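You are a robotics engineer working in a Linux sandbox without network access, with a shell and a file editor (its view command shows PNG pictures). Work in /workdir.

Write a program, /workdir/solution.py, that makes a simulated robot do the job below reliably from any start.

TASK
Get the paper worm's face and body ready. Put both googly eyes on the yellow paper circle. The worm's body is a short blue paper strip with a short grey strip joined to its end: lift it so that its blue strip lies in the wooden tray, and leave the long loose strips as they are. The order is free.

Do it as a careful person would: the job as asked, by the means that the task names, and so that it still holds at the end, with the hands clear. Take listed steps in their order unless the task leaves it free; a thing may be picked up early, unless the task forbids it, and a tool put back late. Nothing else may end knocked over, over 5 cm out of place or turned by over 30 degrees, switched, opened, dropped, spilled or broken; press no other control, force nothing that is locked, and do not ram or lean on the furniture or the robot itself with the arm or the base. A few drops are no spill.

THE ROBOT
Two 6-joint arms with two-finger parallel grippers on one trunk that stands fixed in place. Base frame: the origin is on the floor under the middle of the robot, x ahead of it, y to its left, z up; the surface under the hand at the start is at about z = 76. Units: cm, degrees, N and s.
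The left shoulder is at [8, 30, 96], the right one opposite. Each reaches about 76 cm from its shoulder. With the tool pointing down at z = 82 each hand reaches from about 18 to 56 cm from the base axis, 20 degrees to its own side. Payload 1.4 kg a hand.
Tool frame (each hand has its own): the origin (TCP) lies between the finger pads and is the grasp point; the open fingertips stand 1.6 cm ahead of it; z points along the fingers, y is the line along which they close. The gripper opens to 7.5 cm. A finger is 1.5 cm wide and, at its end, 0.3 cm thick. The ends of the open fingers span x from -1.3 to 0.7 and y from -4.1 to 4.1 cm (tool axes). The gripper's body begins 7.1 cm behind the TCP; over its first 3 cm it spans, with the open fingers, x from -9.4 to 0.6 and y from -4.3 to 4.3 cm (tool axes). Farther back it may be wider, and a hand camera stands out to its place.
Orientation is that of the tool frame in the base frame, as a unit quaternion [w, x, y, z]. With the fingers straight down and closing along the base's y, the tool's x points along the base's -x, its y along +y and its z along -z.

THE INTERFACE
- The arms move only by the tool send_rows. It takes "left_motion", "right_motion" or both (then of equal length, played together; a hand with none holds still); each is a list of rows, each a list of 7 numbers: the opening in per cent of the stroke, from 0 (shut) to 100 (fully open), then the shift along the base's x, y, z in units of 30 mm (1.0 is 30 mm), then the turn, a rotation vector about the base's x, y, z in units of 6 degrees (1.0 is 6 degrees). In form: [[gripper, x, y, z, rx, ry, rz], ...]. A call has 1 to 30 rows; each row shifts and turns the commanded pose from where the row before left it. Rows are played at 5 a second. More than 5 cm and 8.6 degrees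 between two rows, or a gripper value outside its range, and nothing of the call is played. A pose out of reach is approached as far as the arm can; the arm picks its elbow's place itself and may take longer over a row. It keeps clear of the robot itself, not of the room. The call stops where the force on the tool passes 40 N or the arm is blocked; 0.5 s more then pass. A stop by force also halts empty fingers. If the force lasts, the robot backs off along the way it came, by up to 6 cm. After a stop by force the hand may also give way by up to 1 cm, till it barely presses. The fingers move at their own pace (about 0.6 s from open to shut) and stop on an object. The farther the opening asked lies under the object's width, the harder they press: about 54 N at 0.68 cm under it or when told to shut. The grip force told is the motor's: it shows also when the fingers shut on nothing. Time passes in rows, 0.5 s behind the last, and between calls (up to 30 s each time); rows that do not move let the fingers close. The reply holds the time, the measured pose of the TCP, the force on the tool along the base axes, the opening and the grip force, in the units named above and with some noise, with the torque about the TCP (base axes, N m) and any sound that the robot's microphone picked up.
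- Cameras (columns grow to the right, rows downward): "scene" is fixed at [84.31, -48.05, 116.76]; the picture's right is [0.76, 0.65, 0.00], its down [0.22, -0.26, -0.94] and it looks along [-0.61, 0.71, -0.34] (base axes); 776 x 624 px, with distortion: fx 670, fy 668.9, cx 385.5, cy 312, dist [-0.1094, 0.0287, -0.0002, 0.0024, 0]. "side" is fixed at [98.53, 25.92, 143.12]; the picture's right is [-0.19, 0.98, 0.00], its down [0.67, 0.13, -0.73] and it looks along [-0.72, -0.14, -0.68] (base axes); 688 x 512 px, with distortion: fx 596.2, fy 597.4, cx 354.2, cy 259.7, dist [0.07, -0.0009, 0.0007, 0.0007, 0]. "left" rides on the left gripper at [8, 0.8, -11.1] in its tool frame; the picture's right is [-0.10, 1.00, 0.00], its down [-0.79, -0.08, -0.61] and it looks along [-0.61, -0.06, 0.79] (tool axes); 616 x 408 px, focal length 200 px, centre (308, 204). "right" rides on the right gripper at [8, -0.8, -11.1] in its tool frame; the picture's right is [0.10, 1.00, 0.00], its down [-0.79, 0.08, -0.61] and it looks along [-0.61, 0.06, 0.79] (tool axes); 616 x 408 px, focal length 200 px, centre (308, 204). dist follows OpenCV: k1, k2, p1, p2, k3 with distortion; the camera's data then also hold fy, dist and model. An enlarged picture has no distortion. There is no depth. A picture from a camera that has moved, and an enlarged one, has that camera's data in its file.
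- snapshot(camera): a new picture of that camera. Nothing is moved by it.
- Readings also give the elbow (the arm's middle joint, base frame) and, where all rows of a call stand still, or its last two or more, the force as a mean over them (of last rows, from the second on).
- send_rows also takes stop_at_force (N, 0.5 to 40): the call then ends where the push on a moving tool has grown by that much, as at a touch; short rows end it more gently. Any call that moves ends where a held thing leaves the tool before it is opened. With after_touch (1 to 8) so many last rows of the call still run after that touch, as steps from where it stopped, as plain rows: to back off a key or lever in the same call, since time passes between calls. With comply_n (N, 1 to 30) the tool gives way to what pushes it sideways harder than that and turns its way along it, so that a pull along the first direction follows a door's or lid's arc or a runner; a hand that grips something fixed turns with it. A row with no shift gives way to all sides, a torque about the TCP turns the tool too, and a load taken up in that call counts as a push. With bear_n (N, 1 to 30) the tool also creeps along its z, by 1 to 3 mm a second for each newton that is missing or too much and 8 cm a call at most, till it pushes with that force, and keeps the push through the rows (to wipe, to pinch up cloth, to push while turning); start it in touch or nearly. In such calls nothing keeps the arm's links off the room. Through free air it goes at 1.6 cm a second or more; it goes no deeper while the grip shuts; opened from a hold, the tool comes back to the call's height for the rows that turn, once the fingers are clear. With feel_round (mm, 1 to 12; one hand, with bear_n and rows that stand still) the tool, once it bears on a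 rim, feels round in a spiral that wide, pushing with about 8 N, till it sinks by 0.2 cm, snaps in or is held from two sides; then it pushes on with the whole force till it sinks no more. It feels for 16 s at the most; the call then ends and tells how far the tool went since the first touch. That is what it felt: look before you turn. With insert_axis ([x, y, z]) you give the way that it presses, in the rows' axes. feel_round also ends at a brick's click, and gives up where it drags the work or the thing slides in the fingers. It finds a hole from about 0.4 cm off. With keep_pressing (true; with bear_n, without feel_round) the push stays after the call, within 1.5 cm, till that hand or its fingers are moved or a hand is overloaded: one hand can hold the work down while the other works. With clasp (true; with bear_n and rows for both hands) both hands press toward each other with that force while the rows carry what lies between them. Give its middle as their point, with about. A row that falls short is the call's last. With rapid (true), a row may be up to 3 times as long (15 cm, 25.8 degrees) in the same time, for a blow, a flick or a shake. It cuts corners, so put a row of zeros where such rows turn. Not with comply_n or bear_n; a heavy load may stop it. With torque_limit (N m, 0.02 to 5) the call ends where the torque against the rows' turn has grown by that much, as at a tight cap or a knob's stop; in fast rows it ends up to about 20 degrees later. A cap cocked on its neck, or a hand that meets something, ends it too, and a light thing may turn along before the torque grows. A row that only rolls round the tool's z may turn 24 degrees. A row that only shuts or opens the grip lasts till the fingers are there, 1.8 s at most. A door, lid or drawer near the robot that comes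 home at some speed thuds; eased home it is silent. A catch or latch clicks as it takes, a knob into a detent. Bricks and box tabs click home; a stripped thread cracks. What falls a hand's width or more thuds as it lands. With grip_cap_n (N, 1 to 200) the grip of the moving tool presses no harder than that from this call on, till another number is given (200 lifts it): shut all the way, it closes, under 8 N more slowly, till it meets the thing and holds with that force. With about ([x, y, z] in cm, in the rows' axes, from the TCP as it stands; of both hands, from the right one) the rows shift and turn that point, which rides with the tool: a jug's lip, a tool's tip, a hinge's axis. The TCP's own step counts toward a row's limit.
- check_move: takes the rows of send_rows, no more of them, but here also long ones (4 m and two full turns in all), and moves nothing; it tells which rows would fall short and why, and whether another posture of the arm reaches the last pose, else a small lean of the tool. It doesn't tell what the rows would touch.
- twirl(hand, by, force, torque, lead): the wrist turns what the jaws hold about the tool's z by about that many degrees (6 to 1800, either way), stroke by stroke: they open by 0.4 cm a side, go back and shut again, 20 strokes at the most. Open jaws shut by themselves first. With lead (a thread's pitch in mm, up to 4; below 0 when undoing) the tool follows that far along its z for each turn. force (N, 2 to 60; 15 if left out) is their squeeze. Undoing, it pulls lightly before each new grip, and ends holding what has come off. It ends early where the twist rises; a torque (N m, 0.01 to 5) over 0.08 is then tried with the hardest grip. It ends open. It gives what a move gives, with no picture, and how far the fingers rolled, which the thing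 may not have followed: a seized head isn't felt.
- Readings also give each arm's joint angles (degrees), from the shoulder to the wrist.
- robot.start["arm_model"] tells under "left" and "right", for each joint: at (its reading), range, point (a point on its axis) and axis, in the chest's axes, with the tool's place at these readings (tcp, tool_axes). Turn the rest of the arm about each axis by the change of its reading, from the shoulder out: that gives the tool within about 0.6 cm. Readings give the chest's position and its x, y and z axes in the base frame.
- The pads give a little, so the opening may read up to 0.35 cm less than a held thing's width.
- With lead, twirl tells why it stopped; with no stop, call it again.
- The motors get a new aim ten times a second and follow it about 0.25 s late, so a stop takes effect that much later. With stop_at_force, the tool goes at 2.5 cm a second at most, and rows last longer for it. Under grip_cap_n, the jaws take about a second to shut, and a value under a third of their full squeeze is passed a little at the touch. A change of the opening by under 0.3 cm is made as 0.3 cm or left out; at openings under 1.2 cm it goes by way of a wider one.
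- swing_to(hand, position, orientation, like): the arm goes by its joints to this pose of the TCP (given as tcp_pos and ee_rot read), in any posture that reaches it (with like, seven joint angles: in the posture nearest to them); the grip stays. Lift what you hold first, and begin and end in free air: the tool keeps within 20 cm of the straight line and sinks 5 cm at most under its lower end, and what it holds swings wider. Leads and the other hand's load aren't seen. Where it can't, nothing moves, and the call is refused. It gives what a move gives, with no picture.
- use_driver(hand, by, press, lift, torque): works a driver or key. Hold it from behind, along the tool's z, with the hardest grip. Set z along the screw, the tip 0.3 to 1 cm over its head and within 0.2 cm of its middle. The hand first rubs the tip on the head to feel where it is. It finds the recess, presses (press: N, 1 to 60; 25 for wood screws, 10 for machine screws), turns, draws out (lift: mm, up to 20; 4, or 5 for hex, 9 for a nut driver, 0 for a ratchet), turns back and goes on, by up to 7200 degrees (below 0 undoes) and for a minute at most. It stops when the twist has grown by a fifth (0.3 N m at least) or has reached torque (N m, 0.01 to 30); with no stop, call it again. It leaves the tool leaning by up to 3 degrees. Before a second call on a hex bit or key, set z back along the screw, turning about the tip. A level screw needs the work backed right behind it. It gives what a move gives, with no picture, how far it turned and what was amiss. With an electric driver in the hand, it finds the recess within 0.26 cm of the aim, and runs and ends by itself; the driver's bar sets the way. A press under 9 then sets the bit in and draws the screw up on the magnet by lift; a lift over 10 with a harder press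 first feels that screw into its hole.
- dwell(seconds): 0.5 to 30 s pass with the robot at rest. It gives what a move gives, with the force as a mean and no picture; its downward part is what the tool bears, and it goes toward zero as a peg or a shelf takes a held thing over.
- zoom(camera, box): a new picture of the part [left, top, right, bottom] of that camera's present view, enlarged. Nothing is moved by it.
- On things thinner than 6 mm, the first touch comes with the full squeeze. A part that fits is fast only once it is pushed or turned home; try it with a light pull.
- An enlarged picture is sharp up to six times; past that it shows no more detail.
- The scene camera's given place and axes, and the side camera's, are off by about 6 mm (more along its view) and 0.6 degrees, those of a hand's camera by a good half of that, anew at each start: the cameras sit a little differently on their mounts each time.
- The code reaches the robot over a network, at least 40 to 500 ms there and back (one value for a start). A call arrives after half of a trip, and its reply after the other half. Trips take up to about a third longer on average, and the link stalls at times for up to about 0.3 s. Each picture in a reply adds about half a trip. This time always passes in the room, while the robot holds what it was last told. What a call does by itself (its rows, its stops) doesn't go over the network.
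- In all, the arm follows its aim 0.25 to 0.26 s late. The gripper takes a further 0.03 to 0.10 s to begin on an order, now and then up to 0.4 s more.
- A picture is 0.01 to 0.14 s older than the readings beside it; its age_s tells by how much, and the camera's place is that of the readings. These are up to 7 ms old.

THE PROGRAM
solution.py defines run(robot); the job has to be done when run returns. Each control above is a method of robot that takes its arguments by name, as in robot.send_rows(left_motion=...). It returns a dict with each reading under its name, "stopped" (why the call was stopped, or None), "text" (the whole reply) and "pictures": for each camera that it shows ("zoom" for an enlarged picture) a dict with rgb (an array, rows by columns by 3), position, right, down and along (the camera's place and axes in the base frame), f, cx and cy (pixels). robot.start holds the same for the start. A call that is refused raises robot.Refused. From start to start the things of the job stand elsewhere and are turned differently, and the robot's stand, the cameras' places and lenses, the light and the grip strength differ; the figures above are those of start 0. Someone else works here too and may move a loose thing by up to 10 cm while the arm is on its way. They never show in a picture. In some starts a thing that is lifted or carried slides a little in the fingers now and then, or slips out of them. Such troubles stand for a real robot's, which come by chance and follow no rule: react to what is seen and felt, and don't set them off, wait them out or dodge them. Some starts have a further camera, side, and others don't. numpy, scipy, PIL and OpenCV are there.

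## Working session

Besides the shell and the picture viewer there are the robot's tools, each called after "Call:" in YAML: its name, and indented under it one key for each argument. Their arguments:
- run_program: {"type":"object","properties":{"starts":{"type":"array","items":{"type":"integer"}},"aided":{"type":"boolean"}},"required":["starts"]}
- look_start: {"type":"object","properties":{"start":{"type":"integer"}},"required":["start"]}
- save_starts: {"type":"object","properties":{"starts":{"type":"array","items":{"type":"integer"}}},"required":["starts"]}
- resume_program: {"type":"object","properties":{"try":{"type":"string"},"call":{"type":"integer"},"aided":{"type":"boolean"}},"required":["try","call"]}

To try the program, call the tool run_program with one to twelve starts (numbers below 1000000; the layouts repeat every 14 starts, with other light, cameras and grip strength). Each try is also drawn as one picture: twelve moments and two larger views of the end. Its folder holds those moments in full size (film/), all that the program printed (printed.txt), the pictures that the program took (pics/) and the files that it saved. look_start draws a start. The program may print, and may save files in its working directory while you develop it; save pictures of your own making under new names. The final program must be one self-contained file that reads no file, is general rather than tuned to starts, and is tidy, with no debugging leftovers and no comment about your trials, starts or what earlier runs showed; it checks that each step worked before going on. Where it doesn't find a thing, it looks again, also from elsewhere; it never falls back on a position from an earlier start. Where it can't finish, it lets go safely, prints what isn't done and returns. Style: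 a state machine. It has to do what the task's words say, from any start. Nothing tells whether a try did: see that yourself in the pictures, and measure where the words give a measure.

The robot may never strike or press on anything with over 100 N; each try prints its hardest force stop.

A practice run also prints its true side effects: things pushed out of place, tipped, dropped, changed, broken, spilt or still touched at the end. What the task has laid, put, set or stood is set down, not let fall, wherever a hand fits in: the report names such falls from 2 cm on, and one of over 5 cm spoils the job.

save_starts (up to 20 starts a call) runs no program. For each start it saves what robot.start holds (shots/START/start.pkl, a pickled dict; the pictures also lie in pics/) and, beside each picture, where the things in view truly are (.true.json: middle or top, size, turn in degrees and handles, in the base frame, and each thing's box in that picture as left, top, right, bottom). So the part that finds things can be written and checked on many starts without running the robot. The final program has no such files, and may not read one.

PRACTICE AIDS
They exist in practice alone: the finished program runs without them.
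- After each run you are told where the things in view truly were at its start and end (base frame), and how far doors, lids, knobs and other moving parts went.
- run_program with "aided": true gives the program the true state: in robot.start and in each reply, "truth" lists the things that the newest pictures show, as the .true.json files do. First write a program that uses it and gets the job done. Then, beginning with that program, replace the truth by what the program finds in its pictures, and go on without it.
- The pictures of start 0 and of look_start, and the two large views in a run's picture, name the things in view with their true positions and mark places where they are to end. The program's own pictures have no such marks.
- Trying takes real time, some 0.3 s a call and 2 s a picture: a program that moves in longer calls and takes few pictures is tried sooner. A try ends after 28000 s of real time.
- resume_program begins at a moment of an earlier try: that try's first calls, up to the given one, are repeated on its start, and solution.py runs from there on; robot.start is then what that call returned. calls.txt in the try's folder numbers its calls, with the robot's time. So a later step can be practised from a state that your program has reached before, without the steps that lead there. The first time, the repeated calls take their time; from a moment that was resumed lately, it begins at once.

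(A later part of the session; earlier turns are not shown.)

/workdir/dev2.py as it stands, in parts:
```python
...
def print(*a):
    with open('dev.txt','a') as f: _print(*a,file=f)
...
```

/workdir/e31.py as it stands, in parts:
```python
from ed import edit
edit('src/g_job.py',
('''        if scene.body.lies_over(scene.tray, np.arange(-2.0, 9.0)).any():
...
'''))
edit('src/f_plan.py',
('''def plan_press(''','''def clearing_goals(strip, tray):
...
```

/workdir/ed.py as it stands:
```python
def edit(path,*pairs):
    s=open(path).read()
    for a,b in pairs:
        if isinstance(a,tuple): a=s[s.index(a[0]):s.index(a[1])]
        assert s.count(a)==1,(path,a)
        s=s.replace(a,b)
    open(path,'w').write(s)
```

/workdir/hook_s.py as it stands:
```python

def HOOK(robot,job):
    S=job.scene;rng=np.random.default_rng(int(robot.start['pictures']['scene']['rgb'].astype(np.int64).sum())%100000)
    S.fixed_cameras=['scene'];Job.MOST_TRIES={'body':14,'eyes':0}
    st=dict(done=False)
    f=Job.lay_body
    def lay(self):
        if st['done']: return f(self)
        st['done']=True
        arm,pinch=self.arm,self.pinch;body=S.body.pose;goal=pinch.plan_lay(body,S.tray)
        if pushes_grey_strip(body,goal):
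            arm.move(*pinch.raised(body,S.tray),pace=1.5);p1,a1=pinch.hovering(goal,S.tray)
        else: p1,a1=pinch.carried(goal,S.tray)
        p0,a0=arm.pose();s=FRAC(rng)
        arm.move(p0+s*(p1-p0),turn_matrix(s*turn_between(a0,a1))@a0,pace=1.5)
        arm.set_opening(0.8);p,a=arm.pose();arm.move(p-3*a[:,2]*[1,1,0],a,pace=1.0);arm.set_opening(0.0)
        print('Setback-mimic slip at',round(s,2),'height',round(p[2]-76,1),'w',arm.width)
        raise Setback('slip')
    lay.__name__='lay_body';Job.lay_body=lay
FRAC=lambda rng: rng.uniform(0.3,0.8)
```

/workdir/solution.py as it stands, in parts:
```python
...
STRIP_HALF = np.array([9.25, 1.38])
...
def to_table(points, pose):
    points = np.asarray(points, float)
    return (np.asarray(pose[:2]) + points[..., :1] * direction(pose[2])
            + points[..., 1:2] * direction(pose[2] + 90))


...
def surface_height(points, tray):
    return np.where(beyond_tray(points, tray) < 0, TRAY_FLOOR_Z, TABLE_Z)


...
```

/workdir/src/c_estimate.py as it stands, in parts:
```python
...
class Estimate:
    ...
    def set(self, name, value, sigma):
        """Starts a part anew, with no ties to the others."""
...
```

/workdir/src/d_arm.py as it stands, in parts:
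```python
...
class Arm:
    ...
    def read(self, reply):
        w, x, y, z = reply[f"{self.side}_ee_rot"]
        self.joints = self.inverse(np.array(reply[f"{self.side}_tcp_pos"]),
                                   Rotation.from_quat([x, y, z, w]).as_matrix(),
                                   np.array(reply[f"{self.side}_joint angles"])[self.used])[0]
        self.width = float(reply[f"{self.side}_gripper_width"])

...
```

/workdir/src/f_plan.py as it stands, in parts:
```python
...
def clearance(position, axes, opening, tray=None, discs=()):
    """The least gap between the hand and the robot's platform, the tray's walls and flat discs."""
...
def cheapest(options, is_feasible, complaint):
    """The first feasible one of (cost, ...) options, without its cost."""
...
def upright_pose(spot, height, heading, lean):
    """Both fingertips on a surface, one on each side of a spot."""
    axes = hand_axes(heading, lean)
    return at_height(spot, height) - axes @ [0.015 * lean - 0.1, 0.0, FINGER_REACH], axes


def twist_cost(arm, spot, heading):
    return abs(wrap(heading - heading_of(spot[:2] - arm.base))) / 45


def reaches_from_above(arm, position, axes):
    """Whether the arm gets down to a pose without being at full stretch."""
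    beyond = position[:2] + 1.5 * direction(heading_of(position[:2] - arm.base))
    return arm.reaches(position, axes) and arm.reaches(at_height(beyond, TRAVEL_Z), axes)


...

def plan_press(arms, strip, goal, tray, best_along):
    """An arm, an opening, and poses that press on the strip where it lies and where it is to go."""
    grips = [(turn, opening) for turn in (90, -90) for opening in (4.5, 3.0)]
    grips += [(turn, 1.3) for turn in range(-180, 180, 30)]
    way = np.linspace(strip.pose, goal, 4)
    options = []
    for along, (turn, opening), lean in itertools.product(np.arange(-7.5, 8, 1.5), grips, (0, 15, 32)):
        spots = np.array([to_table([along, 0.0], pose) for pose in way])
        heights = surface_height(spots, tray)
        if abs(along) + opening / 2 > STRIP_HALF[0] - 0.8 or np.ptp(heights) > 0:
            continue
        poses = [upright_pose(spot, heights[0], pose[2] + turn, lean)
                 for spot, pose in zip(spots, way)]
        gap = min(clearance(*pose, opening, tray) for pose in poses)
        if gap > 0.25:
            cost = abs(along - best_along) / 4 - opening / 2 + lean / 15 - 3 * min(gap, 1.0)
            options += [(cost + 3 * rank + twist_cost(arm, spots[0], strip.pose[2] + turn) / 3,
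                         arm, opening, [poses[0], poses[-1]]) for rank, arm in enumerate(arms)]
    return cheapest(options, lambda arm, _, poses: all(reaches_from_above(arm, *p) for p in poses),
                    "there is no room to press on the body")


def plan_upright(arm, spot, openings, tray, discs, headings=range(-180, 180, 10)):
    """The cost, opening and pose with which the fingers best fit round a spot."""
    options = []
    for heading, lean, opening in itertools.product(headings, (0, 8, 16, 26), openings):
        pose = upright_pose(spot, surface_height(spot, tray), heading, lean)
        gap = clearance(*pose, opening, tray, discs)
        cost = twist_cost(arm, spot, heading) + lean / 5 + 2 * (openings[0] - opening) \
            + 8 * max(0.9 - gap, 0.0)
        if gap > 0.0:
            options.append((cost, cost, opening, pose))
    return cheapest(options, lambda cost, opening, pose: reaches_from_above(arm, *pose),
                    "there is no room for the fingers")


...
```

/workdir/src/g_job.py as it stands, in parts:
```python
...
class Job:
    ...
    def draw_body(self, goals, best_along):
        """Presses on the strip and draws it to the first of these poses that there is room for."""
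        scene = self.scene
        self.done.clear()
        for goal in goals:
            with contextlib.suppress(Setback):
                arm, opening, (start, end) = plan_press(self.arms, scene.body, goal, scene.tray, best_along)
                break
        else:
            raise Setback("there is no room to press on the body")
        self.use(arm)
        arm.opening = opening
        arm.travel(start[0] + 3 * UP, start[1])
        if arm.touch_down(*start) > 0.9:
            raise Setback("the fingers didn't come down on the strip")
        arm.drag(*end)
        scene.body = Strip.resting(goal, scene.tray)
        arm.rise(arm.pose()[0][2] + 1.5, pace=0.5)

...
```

```bash
cd /workdir; for s in 62 71; do echo == $s; sed -n '/mimic/,$p' runs/031_start$s/dev.txt | cut -c1-160 | grep -v "lay left" | grep -v "look scene" | sed 's/ look left//' | tail -42; done
```

```text
== 62
            body seen [61.19 18.93 -5.8 ] in tray [13.12 -4.85] -9 joint z 76.5 over 12.93
 51 105.7 INSPECT_BODY
 53 108.4   ['circle', 'tray'] strip [[-4.2, 4.3, 80.1], [-18.4, 7.6, 76.3], [-22.6, 5.6, 76.2], [-4.9, 1.8, 79.5]] z77.7 0.92
 55 112.1   ['tray'] strip [[-4.2, 4.3, 80.1], [-18.4, 7.6, 76.3], [-22.6, 5.6, 76.2], [-4.9, 1.8, 79.5]] z77.7 0.92
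            body seen [60.75 18.85 -7.11] in tray [12.58 -4.89] -10 joint z 76.5 over 12.58
 55 112.1 CLEAR_BODY
 60 144.6   touch left dz -0.14 xy [-0.13  0.04] at [61.72 18.73 77.56] rot [ 0.2  0.  -0.3] [-10.4, 1.2, 5.4]
 62 150.1   drag err [ 0.01 -0.09  0.04] [ 0.27  0.22 -0.23] [-6.8, 2.4, 4.0]
 63 152.2 INSPECT_BODY
 66 157.1   ['circle', 'tray'] strip [[-5.2, 11.4, 77.6], [-20.1, 11.2, 76.2], [-23.6, 8.2, 76.3], [-5.4, 8.7, 77.2]] z76.5 0.93
            body seen [64.48 13.96  6.48] in tray [15.95 -9.97] 3 joint z 76.5 over 13.82
 66 157.1 PINCH_BODY
 69 162.0   ['tray'] strip [[-5.2, 11.4, 77.6], [-20.1, 11.2, 76.2], [-23.6, 8.2, 76.3], [-5.4, 8.7, 77.2]] z76.5 0.93
            followed (array([-3.64,  0.22]), np.float64(1.6))
 73 167.8   [] strip [[-5.2, 11.4, 77.6], [-20.1, 11.2, 76.2], [-23.6, 8.2, 76.3], [-5.4, 8.7, 77.2]] z76.5 0.93
            followed (array([ 2.79, -0.79]), np.float64(0.3))
Setback in pinch_body: the body has moved
 73 167.8 RECOVER
            body seen [63.95 13.49  3.52] in tray [ 15.1  -10.26] 1 joint z 76.5 over 14.94
 75 170.1 INSPECT_BODY
 77 174.3   ['circle', 'tray'] strip [[-5.2, 11.4, 77.6], [-20.1, 11.2, 76.2], [-23.6, 8.2, 76.3], [-5.4, 8.7, 77.2]] z76.5 0.93
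            body seen [64.79 13.71  5.84] in tray [ 15.92 -10.06] 3 joint z 76.5 over 13.76
 77 174.3 PINCH_BODY
 80 179.5   [] strip [[-5.2, 11.4, 77.6], [-20.1, 11.2, 76.2], [-23.6, 8.2, 76.3], [-5.4, 8.7, 77.2]] z76.5 0.93
            followed (array([-2.81,  0.44]), np.float64(-0.1))
 83 184.0   [] strip [[-5.2, 11.4, 77.6], [-20.1, 11.2, 76.2], [-23.6, 8.2, 76.3], [-5.4, 8.7, 77.2]] z76.5 0.93
            followed (array([ 0.71, -0.99]), np.float64(-1.0))
 86 189.1   touch left dz -0.09 xy [-0.04 -0.05] at [64.07 16.4  78.05] rot [-0.1  0.4 -0. ] [-4.8, 0.1, 5.7]
 87 189.1   [] strip [[-5.2, 11.4, 77.6], [-20.1, 11.2, 76.2], [-23.6, 8.2, 76.3], [-5.4, 8.7, 77.2]] z76.5 0.93
            followed (array([2.36, 0.17]), np.float64(1.5))
 90 197.7   drag err [-0.24 -0.91  0.14] [ 0.65 -0.62  0.94] [0.3, 1.8, 1.6]
 91 200.4   opening 0.0 -> 0.15 11.9
    lifted [[81.7, 79.1, 79.4, 82.5], [77.1, 79.1, 79.4, 76.0]]
 93 203.0 LAY_BODY
 95 206.8   ['circle'] strip [[7.2, -2.7, 82.0], [-6.6, 2.7, 79.3], [-10.9, 1.6, 80.6], [5.8, -4.8, 82.9]] z81.4 0.87
 99 214.3   opening 2.2 -> 2.16 0.1
100 216.6 INSPECT_BODY
103 221.1   ['circle', 'tray'] strip [[8.2, -3.5, 78.0], [-5.0, 3.9, 76.9], [-9.3, 3.3, 78.4], [6.6, -5.7, 77.7]] z77.3 0.94
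            body seen [ 49.4   22.83 -25.98] in tray [ 0.78 -0.14] -28 joint z 78.0 over -0.20
103 221.1 FINISH
Not done: the eyes are not both seen to lie on the circle.
cpu 34 done {'body'} {'body': 7, 'pinches': 2, ('body', 'missed'): 1, 'slides': 0}
== 71
 41  86.5   ['tray'] strip [[1.7, -1.2, 80.5], [16.2, -3.3, 76.3], [20.2, -0.9, 76.2], [2.4, 1.5, 80.0]] z77.8 0.92
            body seen [ 48.87  16.36 -10.66] in tray [ 9.66 -1.34] -5 joint z 76.8 over 9.95
 44  93.6   [] strip [[1.7, -1.2, 80.5], [16.2, -3.3, 76.3], [20.2, -0.9, 76.2], [2.4, 1.5, 80.0]] z77.8 0.92
            followed None
Setback in pinch_body: the body is not where it was
 44  93.6 RECOVER
 46  95.9 INSPECT_BODY
 48 101.2   ['circle', 'tray'] strip [[1.7, -1.2, 80.5], [16.2, -3.3, 76.3], [20.2, -0.9, 76.2], [2.4, 1.5, 80.0]] z77.8 0.92
            body seen [ 49.07  15.79 -11.92] in tray [10.2  -1.34] -7 joint z 76.5 over 10.19
 48 101.2 CLEAR_BODY
 55 122.2   touch left dz 0.19 xy [ 0.24 -0.11] at [52.96 14.97 77.56] rot [-0.1 -0.7 -0.1] [1.2, -0.9, 6.9]
 57 130.0   drag err [0.17 0.05 0.42] [ 0.22 -0.82  0.72] [-4.5, 3.5, 4.8]
 58 132.2 INSPECT_BODY
 61 137.4   ['circle', 'tray'] strip [[7.0, -13.1, 77.8], [22.0, -15.0, 76.2], [25.8, -12.5, 76.3], [7.6, -10.5, 77.7]] z76.6 0.94
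            body seen [54.25  3.25 -9.77] in tray [ 16.53 -13.36] -4 joint z 76.5 over 16.01
 61 137.4 PINCH_BODY
 64 144.0   ['tray'] strip [[7.0, -13.1, 77.8], [22.0, -15.0, 76.2], [25.8, -12.5, 76.3], [7.6, -10.5, 77.7]] z76.6 0.94
            body seen [55.59  2.57 -6.02] in tray [ 17.86 -13.97] -1 joint z 76.5 over 14.53
 68 149.9   []
            followed (array([-2.13,  0.2 ]), np.float64(-5.9))
 73 157.3   touch left dz 0.13 xy [-0.03  0.03] at [58.46  5.6  77.95] rot [-0.4 -0.  -0.3] [-4.8, 1.3, 4.6]
 74 157.3   []
            followed (array([ 0.01, -0.03]), np.float64(0.5))
 77 166.3   drag err [ 0.47 -0.09  0.24] [ 0.33 -1.08  2.54] [5.9, 2.8, 1.2]
 78 169.0   opening 0.0 -> 0.16 12.4
    lifted [[80.5, 79.6, 80.3, 81.3], [77.3, 79.5, 80.2, 76.0]]
 80 171.5 LAY_BODY
 82 176.2   ['circle'] strip [[-8.3, 6.2, 81.0], [4.1, -2.3, 80.2], [8.5, -1.6, 81.1], [-6.5, 8.2, 81.8]] z81.3 0.9
 87 184.6   opening 2.2 -> 2.16 0.0
 88 186.9 INSPECT_BODY
 91 192.4   ['circle', 'tray'] strip [[-9.5, 4.5, 78.7], [3.4, -3.1, 76.6], [7.8, -2.5, 77.7], [-7.8, 6.7, 78.7]] z77.3 0.92
            body seen [ 37.63  19.34 -35.33] in tray [-1.53  1.16] -30 joint z 78.8 over 0.56
 91 192.4 SLIDE_BODY
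 97 204.2   touch left dz -0.41 xy [-0.07 -0.01] at [36.46 20.29 78.1 ] rot [-0.1  0.1 -0.2] [-1.0, 0.5, 8.2]
 99 208.4   drag err [ 0.07 -0.05 -0.35] [0.51 0.27 0.03] [-0.9, 1.2, 5.7]
103 214.1   ['circle', 'tray'] strip [[-9.0, 3.2, 78.2], [4.6, -3.7, 76.7], [8.9, -2.9, 78.1], [-7.4, 5.5, 78.1]] z77.4 0.94
103 214.1 INSPECT_BODY
105 215.7   ['circle', 'tray'] strip [[-9.0, 3.2, 78.2], [4.6, -3.7, 76.7], [8.9, -2.9, 78.1], [-7.4, 5.5, 78.1]] z77.4 0.94
            body seen [ 38.51  18.2  -32.02] in tray [-0.54  0.1 ] -27 joint z 78.8 over -0.15
105 215.7 FINISH
Not done: the eyes are not both seen to lie on the circle.
cpu 14 done {'body'} {'body': 7, 'pinches': 1, 'slides': 1}
```

```bash
cd /workdir && for s in 62 71; do echo == $s; sed -n '/mimic/,$p' runs/031_start$s/dev.txt | cut -c1-160 | grep -v "lay left" | grep -v "look scene" | sed 's/ look left//' | head -16; done; for s in 60 69 75; do grep -A3 -B2 CLEAR runs/031_start$s/dev.txt | cut -c1-160; done
```

```text
== 62
Setback-mimic slip at 0.51 height 6.2 w 0.15
Setback in lay_body: slip
 24  48.6 RECOVER
 27  54.6   opening 2.4 -> 2.35 0.1
            body seen [ 53.08  29.78 -41.62] in tray [6.16 6.17] -44 joint z 73.8 over 7.70
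 30  58.8 INSPECT_BODY
 32  64.0   ['circle', 'tray'] strip [[1.6, -1.5, 76.5], [-11.2, 5.7, 76.6], [-15.7, 5.2, 76.1], [0.1, -3.7, 76.6]] z77.4 0.92
            body seen [ 54.38  21.38 -27.61] in tray [ 7.14 -2.27] -30 joint z 75.2 over 6.47
 32  64.0 CLEAR_BODY
 36  75.2   touch left dz -0.24 xy [-0.05  0.12] at [47.71 25.38 78.06] rot [-0.  -0.3 -0.2] [-2.0, -0.6, 5.2]
 38  82.6   drag err [-0.13  0.   -0.05] [0.1  1.61 0.2 ] [5.3, 0.6, 6.3]
 39  84.7 INSPECT_BODY
 42  88.6   ['circle', 'tray'] strip [[-4.2, 4.3, 80.1], [-18.4, 7.6, 76.3], [-22.6, 5.6, 76.2], [-4.9, 1.8, 79.5]] z77.7 0.92
            body seen [63.07 18.38 -6.55] in tray [15.6  -5.62] -9 joint z 76.5 over 13.51
 42  88.6 PINCH_BODY
 44  93.9   ['tray'] strip [[-4.2, 4.3, 80.1], [-18.4, 7.6, 76.3], [-22.6, 5.6, 76.2], [-4.9, 1.8, 79.5]] z77.7 0.92
== 71
Setback-mimic slip at 0.77 height 6.5 w 0.08
Setback in lay_body: slip
 21  46.9 RECOVER
 23  50.9   opening 2.4 -> 2.38 0.2
            body seen [ 41.53  18.88 -32.97] in tray [-4.96 -0.68] 150 joint z 78.5 over 4.04
 26  55.2 INSPECT_BODY
 28  60.6   ['circle', 'tray'] strip [[-4.1, 4.3, 76.5], [8.8, -3.5, 78.8], [13.4, -2.9, 78.5], [-2.4, 6.5, 76.6]] z78.1 0.95
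            body seen [ 41.23  18.75 -32.59] in tray [-4.67 -0.52] 151 joint z 78.0 over 3.77
 28  60.6 CLEAR_BODY
 32  68.9   touch left dz -0.22 xy [-0.01 -0.05] at [36.23 22.07 78.1 ] rot [ 0.  -0.1  0.2] [0.5, -0.3, 3.8]
 34  76.6   drag err [ 0.02 -0.   -0.13] [ 0.39  1.28 -0.13] [-4.0, 0.5, 4.8]
 35  78.7 INSPECT_BODY
 38  82.4   ['circle', 'tray'] strip [[1.7, -1.2, 80.5], [16.2, -3.3, 76.3], [20.2, -0.9, 76.2], [2.4, 1.5, 80.0]] z77.8 0.92
            body seen [ 48.61  16.11 -11.76] in tray [-12.21   1.67] 172 joint z 76.5 over 12.20
 38  82.4 PINCH_BODY
 41  86.5   ['tray'] strip [[1.7, -1.2, 80.5], [16.2, -3.3, 76.3], [20.2, -0.9, 76.2], [2.4, 1.5, 80.0]] z77.8 0.92
 30  53.4   look left ['circle', 'tray'] strip [[-0.9, 2.9, 76.5], [-15.3, 6.4, 76.3], [-19.5, 4.5, 76.2], [-1.8, 0.4, 76.6]] z77.3 0.92
            body seen [56.85 18.09  2.06] in tray [ 9.09 -3.75] -13 joint z 76.8 over 9.09
 30  53.4 CLEAR_BODY
 34  78.9   touch left dz -0.23 xy [0.03 0.08] at [49.36 17.72 78.1 ] rot [-0.2 -0.   0.1] [-1.1, -0.1, 4.0]
 36  83.5   drag err [-0.06 -0.04 -0.19] [ 0.04  0.9  -0.17] [-6.2, 1.4, 4.8]
 37  85.5 INSPECT_BODY
 29  57.0   look left ['tray'] strip [[-11.4, 5.1, 76.0], [-24.2, -3.0, 76.2], [-25.7, -7.5, 76.3], [-10.0, 2.7, 76.1]] z76.4 0.94
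            body seen [48.24  9.48 -9.63] in tray [-18.58  -0.74] -147 joint z 76.5 over 17.19
 29  57.0 CLEAR_BODY
 34  68.5   touch left dz -0.11 xy [ 0.12 -0.11] at [49.7   9.13 77.6 ] rot [ 0.  -0.2  0.1] [3.3, -0.4, 5.4]
 35  71.3   drag err [-0.2   0.04  0.05] [-0.08  0.26 -0.1 ] [-5.8, 3.6, 5.2]
 36  73.6 INSPECT_BODY
 28  53.0   look left ['circle', 'tray'] strip [[-3.7, 0.5, 78.1], [-18.8, 0.1, 76.3], [-22.4, -2.7, 76.2], [-4.0, -2.3, 78.1]] z77.5 0.95
            body seen [49.   23.76 -6.7 ] in tray [13.24  0.94] 3 joint z 76.5 over 12.34
 28  53.0 CLEAR_BODY
 33  65.4   touch left dz -0.37 xy [ 0.17 -0.06] at [54.44 23.12 77.56] rot [-0.  -0.5 -0.2] [-0.7, 0.6, 6.8]
 34  70.5   drag err [-0.04 -0.04 -0.18] [-0.09  0.08 -0.23] [-7.6, 0.8, 3.1]
 35  72.5 INSPECT_BODY
```

```bash
cd /workdir && cat > e32.py <<'E'
from ed import edit
edit('src/f_plan.py',
(('def plan_press(','def plan_upright('),
'''def plan_press(arms, strip, goal, tray, best_along):
    """An arm, an opening, and poses that press on the strip where it lies and where it is to go.

    The fingers keep away from where the strip crosses the rim, or they would kink it.
    """
    grips = [(turn, opening) for turn in (90, -90) for opening in (4.5, 3.0)]
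    grips += [(turn, 1.3) for turn in range(-180, 180, 30)]
    way = np.linspace(strip.pose, goal, 4)
    options = []
    for along, (turn, opening) in itertools.product(np.arange(-7.5, 8, 1.5), grips):
        reach = opening / 2 + 3.0
        stretch = np.clip([along, along - reach, along + reach], -STRIP_HALF[0], STRIP_HALF[0])
        spots = np.array([to_table(np.outer(stretch, [1, 0]), pose) for pose in way])
        heights = surface_height(spots, tray)
        if abs(along) + opening / 2 > STRIP_HALF[0] - 0.8 or np.ptp(heights) > 0:
            continue
        for lean in (0, 15, 32):
            poses = [upright_pose(spot, heights.min(), pose[2] + turn, lean)
                     for spot, pose in zip(spots[:, 0], way)]
            gap = min(clearance(*pose, opening, tray) for pose in poses)
            cost = abs(along - best_along) / 4 - opening / 2 + lean / 15 - 3 * min(gap, 1.0)
            options += [(cost + 3 * rank + twist_cost(arm, spots[0, 0], way[0, 2] + turn) / 3,
                         arm, opening, poses[0], poses[-1])
                        for rank, arm in enumerate(arms) if gap > 0.25]
    return cheapest(options, lambda arm, _, *poses: all(reaches_down(arm, *p) for p in poses),
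                    "there is no room to press on the body")


'''))
edit('src/g_job.py',('arm, opening, (start, end) = plan_press','arm, opening, start, end = plan_press'))
E
python3 e32.py && sed -i 's/reaches_from_above/reaches_down/g' src/*.py && cat src/*.py dev2.py hook_s.py > solution.py && python3 -c "import solution" && echo ok
```

```text
ok
```

Call:
run_program:
  starts: [62,71,60,74,76]
  aided: true

```text
start 62: the program ran to its end; ended at 182 s after 90 calls; force stops 0; side effects: none; picture: runs/032_start62/film.png
truly, at the start (base frame, cm): googly eye middle [39.0, 2.0, 76.2], turned -90.0 degrees; paper circle middle [48.0, -2.0, 76.0], its own corners [[46.1, -0.1, 76.0], [46.1, -3.9, 76.0], [49.9, -3.9, 76.0], [49.9, -0.1, 76.0]], 100% lying open; googly eye middle [39.0, -6.0, 76.2], turned -90.0 degrees; folded paper strip middle [69.4, 11.8, 76.4], its own corners [[58.7, 9.1, 76.0], [73.9, 11.1, 76.2], [77.1, 14.4, 76.3], [58.6, 11.8, 76.1]], 94% lying open; wooden tray top [47.3, 23.2, 76.5], turned -178.0 degrees; wooden tray middle [47.3, 23.2, 77.2], turned -178.0 degrees; pen cap middle [59.7, 45.5, 76.6], turned -171.0 degrees; felt pen middle [58.8, 50.9, 76.6], turned -171.0 degrees
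truly, at the end (base frame, cm): googly eye middle [39.0, 2.0, 76.2], turned -90.0 degrees; paper circle middle [48.0, -2.0, 76.0], its own corners [[46.1, -0.1, 76.0], [46.1, -3.9, 76.0], [49.9, -3.9, 76.0], [49.9, -0.1, 76.0]], 100% lying open; googly eye middle [39.0, -6.0, 76.2], turned -90.0 degrees; folded paper strip middle [48.8, 22.3, 77.3], its own corners [[38.1, 24.8, 76.5], [52.8, 19.6, 76.6], [56.8, 21.0, 78.4], [39.2, 27.3, 76.6]], 96% lying open; wooden tray top [47.3, 23.2, 76.5], turned -178.0 degrees; wooden tray middle [47.3, 23.2, 77.2], turned -178.0 degrees
truly, parts that move: peg's sprung half turns from 0 (shut) to 14 (open) degrees: -0 at the start, -0 to -0 on the way, -0 at the end

start 71: the program ran to its end; ended at 165 s after 76 calls; force stops 0; side effects: none; picture: runs/032_start71/film.png
truly, at the start (base frame, cm): googly eye middle [29.0, 2.0, 76.2], turned -90.0 degrees; paper circle middle [38.0, -2.0, 76.0], its own corners [[36.1, -0.1, 76.0], [36.1, -3.9, 76.0], [39.9, -3.9, 76.0], [39.9, -0.1, 76.0]], 100% lying open; googly eye middle [29.0, -6.0, 76.2], turned -90.0 degrees; folded paper strip middle [59.4, 11.8, 76.4], its own corners [[48.7, 9.1, 76.0], [63.9, 11.1, 76.2], [67.1, 14.5, 76.3], [48.6, 11.8, 76.1]], 94% lying open; wooden tray top [37.1, 18.4, 76.5], turned -3.0 degrees; wooden tray middle [37.1, 18.4, 77.2], turned -3.0 degrees; glue cap middle [59.0, -22.0, 83.4], turned -90.0 degrees; glue stick middle [59.0, -22.0, 80.3], turned -90.0 degrees; glue stick knob middle [59.0, -22.0, 76.6], turned to -0.0 degrees (shut 0.0, open 360.0); pen cap middle [49.7, 45.5, 76.6], turned -171.0 degrees; paper strip middle [63.8, 25.9, 76.1], its own corners [[78.7, 24.6, 76.2], [49.4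, 29.6, 76.2], [48.9, 26.9, 76.1], [78.2, 22.1, 76.1]], 100% lying open; paper strip middle [63.7, -4.6, 76.1], its own corners [[73.0, 7.2, 76.1], [52.8, -14.6, 76.1], [54.6, -16.4, 76.1], [74.8, 5.5, 76.1]], 100% lying open; paper strip middle [64.1, 26.8, 76.1], its own corners [[79.0, 27.8, 76.3], [49.3, 28.1, 76.1], [49.3, 25.5, 76.1], [79.0, 25.6, 76.2]], 100% lying open; folded paper strip middle [66.0, 18.8, 76.5], its own corners [[65.7, 27.1, 76.3], [63.8, 10.9, 76.2], [66.8, 14.5, 76.3], [69.1, 29.4, 76.1]], 94% lying open; paper strip middle [64.2, 29.6, 76.0], its own corners [[79.1, 30.7, 76.1], [49.3, 30.9, 76.1], [49.3, 28.3, 76.1], [79.0, 28.1, 76.1]], 100% lying open; paper strip middle [64.2, 32.2, 76.1], its own corners [[79.0, 33.1, 76.1], [49.3, 33.5, 76.2], [49.3, 31.0, 76.2], [79.1, 30.9, 76.1]], 100% lying open
truly, at the end (base frame, cm): googly eye middle [29.0, 2.0, 76.2], turned -90.0 degrees; paper circle middle [38.0, -2.0, 76.0], its own corners [[36.1, -0.1, 76.0], [36.1, -3.9, 76.0], [39.9, -3.9, 76.0], [39.9, -0.1, 76.0]], 100% lying open; googly eye middle [29.0, -6.0, 76.2], turned -90.0 degrees; folded paper strip middle [38.2, 17.5, 77.1], its own corners [[28.5, 22.7, 76.5], [41.3, 14.0, 76.6], [45.6, 14.2, 78.1], [30.3, 24.8, 76.6]], 96% lying open; wooden tray top [37.1, 18.4, 76.5], turned -3.0 degrees; wooden tray middle [37.1, 18.4, 77.2], turned -3.0 degrees; glue cap middle [59.0, -22.0, 83.4], turned -90.0 degrees; folded paper strip middle [47.8, 18.0, 77.8], its own corners [[53.2, 23.9, 76.9], [41.0, 14.0, 76.5], [45.5, 14.4, 78.0], [57.2, 22.9, 76.1]], 92% lying open
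truly, parts that move: glue stick knob turns from 0 (shut) to 360 (open) degrees: -0 at the start, -0 to -0 on the way, -0 at the end; peg's sprung half turns from 0 (shut) to 14 (open) degrees: -0 at the start, -0 to -0 on the way, -0 at the end

start 60: the program ran to its end; ended at 167 s after 79 calls; force stops 0; side effects: none; picture: runs/032_start60/film.png
truly, at the start (base frame, cm): googly eye middle [39.0, 7.0, 76.2], turned -90.0 degrees; paper circle middle [48.0, 3.0, 76.0], its own corners [[46.1, 4.9, 76.0], [46.1, 1.1, 76.0], [49.9, 1.1, 76.0], [49.9, 4.9, 76.0]], 100% lying open; googly eye middle [39.0, -1.0, 76.2], turned -90.0 degrees; folded paper strip middle [69.4, 16.8, 76.4], its own corners [[58.7, 14.1, 76.0], [73.9, 16.1, 76.2], [77.1, 19.5, 76.3], [58.6, 16.8, 76.1]], 94% lying open; wooden tray top [47.0, 19.4, 76.5], turned -165.0 degrees; wooden tray middle [47.0, 19.4, 77.2], turned -165.0 degrees
truly, at the end (base frame, cm): googly eye middle [39.0, 7.0, 76.2], turned -90.0 degrees; paper circle middle [48.0, 3.0, 76.0], its own corners [[46.1, 4.9, 76.0], [46.1, 1.1, 76.0], [49.9, 1.1, 76.0], [49.9, 4.9, 76.0]], 100% lying open; googly eye middle [39.0, -1.0, 76.2], turned -90.0 degrees; folded paper strip middle [48.3, 18.8, 77.1], its own corners [[37.6, 21.3, 76.5], [52.2, 16.2, 76.6], [56.4, 17.6, 78.1], [38.7, 23.8, 76.6]], 95% lying open; wooden tray top [47.0, 19.4, 76.5], turned -165.0 degrees
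truly, parts that move: peg's sprung half turns from 0 (shut) to 14 (open) degrees: -0 at the start, -0 to -0 on the way, -0 at the end

start 74: the program ran to its end; ended at 121 s after 63 calls; force stops 0; side effects: none; picture: runs/032_start74/film.png
truly, at the start (base frame, cm): googly eye middle [39.0, 7.0, 76.2], turned -90.0 degrees; paper circle middle [48.0, 3.0, 76.0], its own corners [[46.1, 4.9, 76.0], [46.1, 1.1, 76.0], [49.9, 1.1, 76.0], [49.9, 4.9, 76.0]], 100% lying open; googly eye middle [39.0, -1.0, 76.2], turned -90.0 degrees; folded paper strip middle [69.4, 16.8, 76.4], its own corners [[58.7, 14.1, 76.0], [73.9, 16.1, 76.2], [77.1, 19.4, 76.3], [58.6, 16.8, 76.1]], 94% lying open; wooden tray top [47.0, 19.4, 76.5], turned -165.0 degrees; wooden tray middle [47.0, 19.4, 77.2], turned -165.0 degrees; pen cap middle [59.7, 50.5, 76.6], turned -171.0 degrees
truly, at the end (base frame, cm): googly eye middle [39.0, 7.0, 76.2], turned -90.0 degrees; paper circle middle [48.0, 3.0, 76.0], its own corners [[46.1, 4.9, 76.0], [46.1, 1.1, 76.0], [49.9, 1.1, 76.0], [49.9, 4.9, 76.0]], 100% lying open; googly eye middle [39.0, -1.0, 76.2], turned -90.0 degrees; folded paper strip middle [47.5, 18.9, 77.1], its own corners [[36.7, 21.1, 76.5], [51.5, 16.5, 76.6], [55.6, 18.0, 77.8], [37.8, 23.6, 76.6]], 96% lying open; wooden tray top [47.0, 19.4, 76.5], turned -165.0 degrees; wooden tray middle [47.0, 19.4, 77.2], turned -165.0 degrees
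truly, parts that move: peg's sprung half turns from 0 (shut) to 14 (open) degrees: -0 at the start, -0 to -0 on the way, -0 at the end

start 76: the program ran to its end; ended at 104 s after 42 calls; force stops 0; side effects: none; picture: runs/032_start76/film.png
truly, at the start (base frame, cm): googly eye middle [39.0, 2.0, 76.2], turned -90.0 degrees; paper circle middle [48.0, -2.0, 76.0], its own corners [[46.1, -0.1, 76.0], [46.1, -3.9, 76.0], [49.9, -3.9, 76.0], [49.9, -0.1, 76.0]], 100% lying open; googly eye middle [39.0, -6.0, 76.2], turned -90.0 degrees; folded paper strip middle [69.4, 11.8, 76.4], its own corners [[58.7, 9.1, 76.0], [73.9, 11.1, 76.2], [77.1, 14.5, 76.3], [58.6, 11.8, 76.1]], 94% lying open; wooden tray top [47.3, 23.2, 76.5], turned -178.0 degrees; wooden tray middle [47.3, 23.2, 77.2], turned -178.0 degrees; pen cap middle [59.6, 45.5, 76.6], turned -171.0 degrees; glue cap middle [69.0, -22.0, 83.4], turned -90.0 degrees; glue stick middle [69.0, -22.0, 80.3], turned -90.0 degrees; glue stick knob middle [69.0, -22.0, 76.6], turned to -0.0 degrees (shut 0.0, open 360.0); paper strip middle [73.8, 25.9, 76.1], its own corners [[88.7, 24.7, 76.2], [59.4, 29.6, 76.2], [58.9, 26.9, 76.1], [88.2, 22.1, 76.1]], 100% lying open; felt pen middle [58.8, 50.9, 76.6], turned -171.0 degrees; paper strip middle [74.1, 26.8, 76.1], its own corners [[89.0, 27.9, 76.3], [59.3, 28.1, 76.1], [59.3, 25.5, 76.1], [89.0, 25.7, 76.2]], 100% lying open; paper strip middle [74.1, 29.6, 76.0], its own corners [[89.0, 30.7, 76.1], [59.3, 30.9, 76.1], [59.3, 28.3, 76.1], [89.0, 28.1, 76.1]], 100% lying open
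truly, at the end (base frame, cm): googly eye middle [39.0, 2.0, 76.2], turned -90.0 degrees; paper circle middle [48.0, -2.0, 76.0], its own corners [[46.1, -0.1, 76.0], [46.1, -3.9, 76.0], [49.9, -3.9, 76.0], [49.9, -0.1, 76.0]], 100% lying open; googly eye middle [39.0, -6.0, 76.2], turned -90.0 degrees; folded paper strip middle [48.7, 22.6, 77.1], its own corners [[38.6, 26.9, 76.5], [52.2, 19.4, 76.6], [56.4, 20.0, 78.2], [40.1, 29.1, 76.6]], 96% lying open; wooden tray top [47.3, 23.2, 76.5], turned -178.0 degrees; wooden tray middle [47.3, 23.2, 77.2], turned -178.0 degrees
truly, parts that move: glue stick knob turns from 0 (shut) to 360 (open) degrees: -0 at the start, -0 to -0 on the way, -0 at the end; peg's sprung half turns from 0 (shut) to 14 (open) degrees: -0 at the start, -0 to -0 on the way, -0 at the end
```

```bash
cd /workdir && cp -r src src_bak33 && cat src/*.py > /tmp/all.py && awk 'length>100{print FILENAME":"FNR": "length": "$0}' src/*.py; python3 -m pyflakes /tmp/all.py 2>&1 | head; python3 -m pycodestyle --max-line-length=100 /tmp/all.py 2>&1 | head; python3 - <<'E'
import re,ast
s=open('/tmp/all.py').read();t=ast.parse(s)
names=set()
for n in ast.walk(t):
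    if isinstance(n,(ast.FunctionDef,ast.ClassDef)): names.add(n.name)
    if isinstance(n,ast.Attribute) and isinstance(n.ctx,ast.Store): names.add(n.attr)
    if isinstance(n,ast.Name) and isinstance(n.ctx,ast.Store): names.add(n.id)
for n in sorted(names):
    if len(re.findall(r'\b'+n+r'\b',s))<2: print('once',n)
E
```

```text
src/a_head.py:95: 102:     return at_height([centre[:2] + radius * direction(angle) for angle in range(0, 360, 45)], TABLE_Z)
src/b_vision.py:285: 101:         return self.points(np.linspace(-length, length, 15)[:, None], [-width, width]).reshape(-1, 3)
src/d_arm.py:74: 101:             step = np.degrees(np.linalg.solve(slopes.T @ slopes + 0.5 * np.eye(6), slopes.T @ error))
src/d_arm.py:81: 103:         position, axes = self.forward((self.joints if joints is None else joints) + offsets + flex)[:2]
src/e_map.py:72: 101:             self.estimate.update([camera], lambda values: (expected(values) - tips).ravel() / 1.2, 4)
src/e_map.py:79: 102:         sigma = max(0.1 / np.linalg.norm(at_height(tray.pose, TABLE_Z) - view.position), 1.2 / view.f)
src/e_map.py:128: 101:                 and view.sample(view.bare, np.vstack([ring(eye, 0.3), ring(eye, 0.7)])).mean() < 0.9]
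src/e_map.py:129: 102:         seen = [eye for rank, eye in enumerate(seen) if strangeness(eye) < 12 or rank + len(kept) < 2]
src/f_plan.py:6: 103:     return list(itertools.product(np.arange(*x_range), (-half_width, half_width), np.arange(*z_range)))
src/f_plan.py:64: 105:         orientations = [(0.8 * rank + (lean + 10) / 25 + abs(turn) / 200, hand_axes(radial + turn, lean))
src/f_plan.py:69: 105:     return cheapest(options, lambda arm, *pose: clearance(*pose, EYE_OPENING) > 1 and arm.reaches(*pose),
src/f_plan.py:95: 104:         return clearance(position, axes, STRIP_OPENING, tray) > gap and self.arm.reaches(position, axes)
src/f_plan.py:110: 102:                             *self.pose([*place, heading], self.HELD, TRAY_RIM_Z + height, lean, 3.0)))
src/f_plan.py:118: 103:         options = [(height - lean / 30, *self.pose(goal, self.HELD, TRAY_FLOOR_Z + height, lean, 12.0))
src/g_job.py:56: 103:         arm, position, axes = plan_look(self.arms, points, self.tries[self.task, "missed"], pinch_axes)
src/g_job.py:232: 106:                 arm, opening, start, end = plan_press(self.arms, scene.body, goal, scene.tray, best_along)
src/g_job.py:401: 103:                 while drop < room and clearance(position - drop * UP, axes, TIGHT_OPENING, tray) > 0.3:
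python3.13: No module named pyflakes
python3.13: No module named pycodestyle
once __contains__
```

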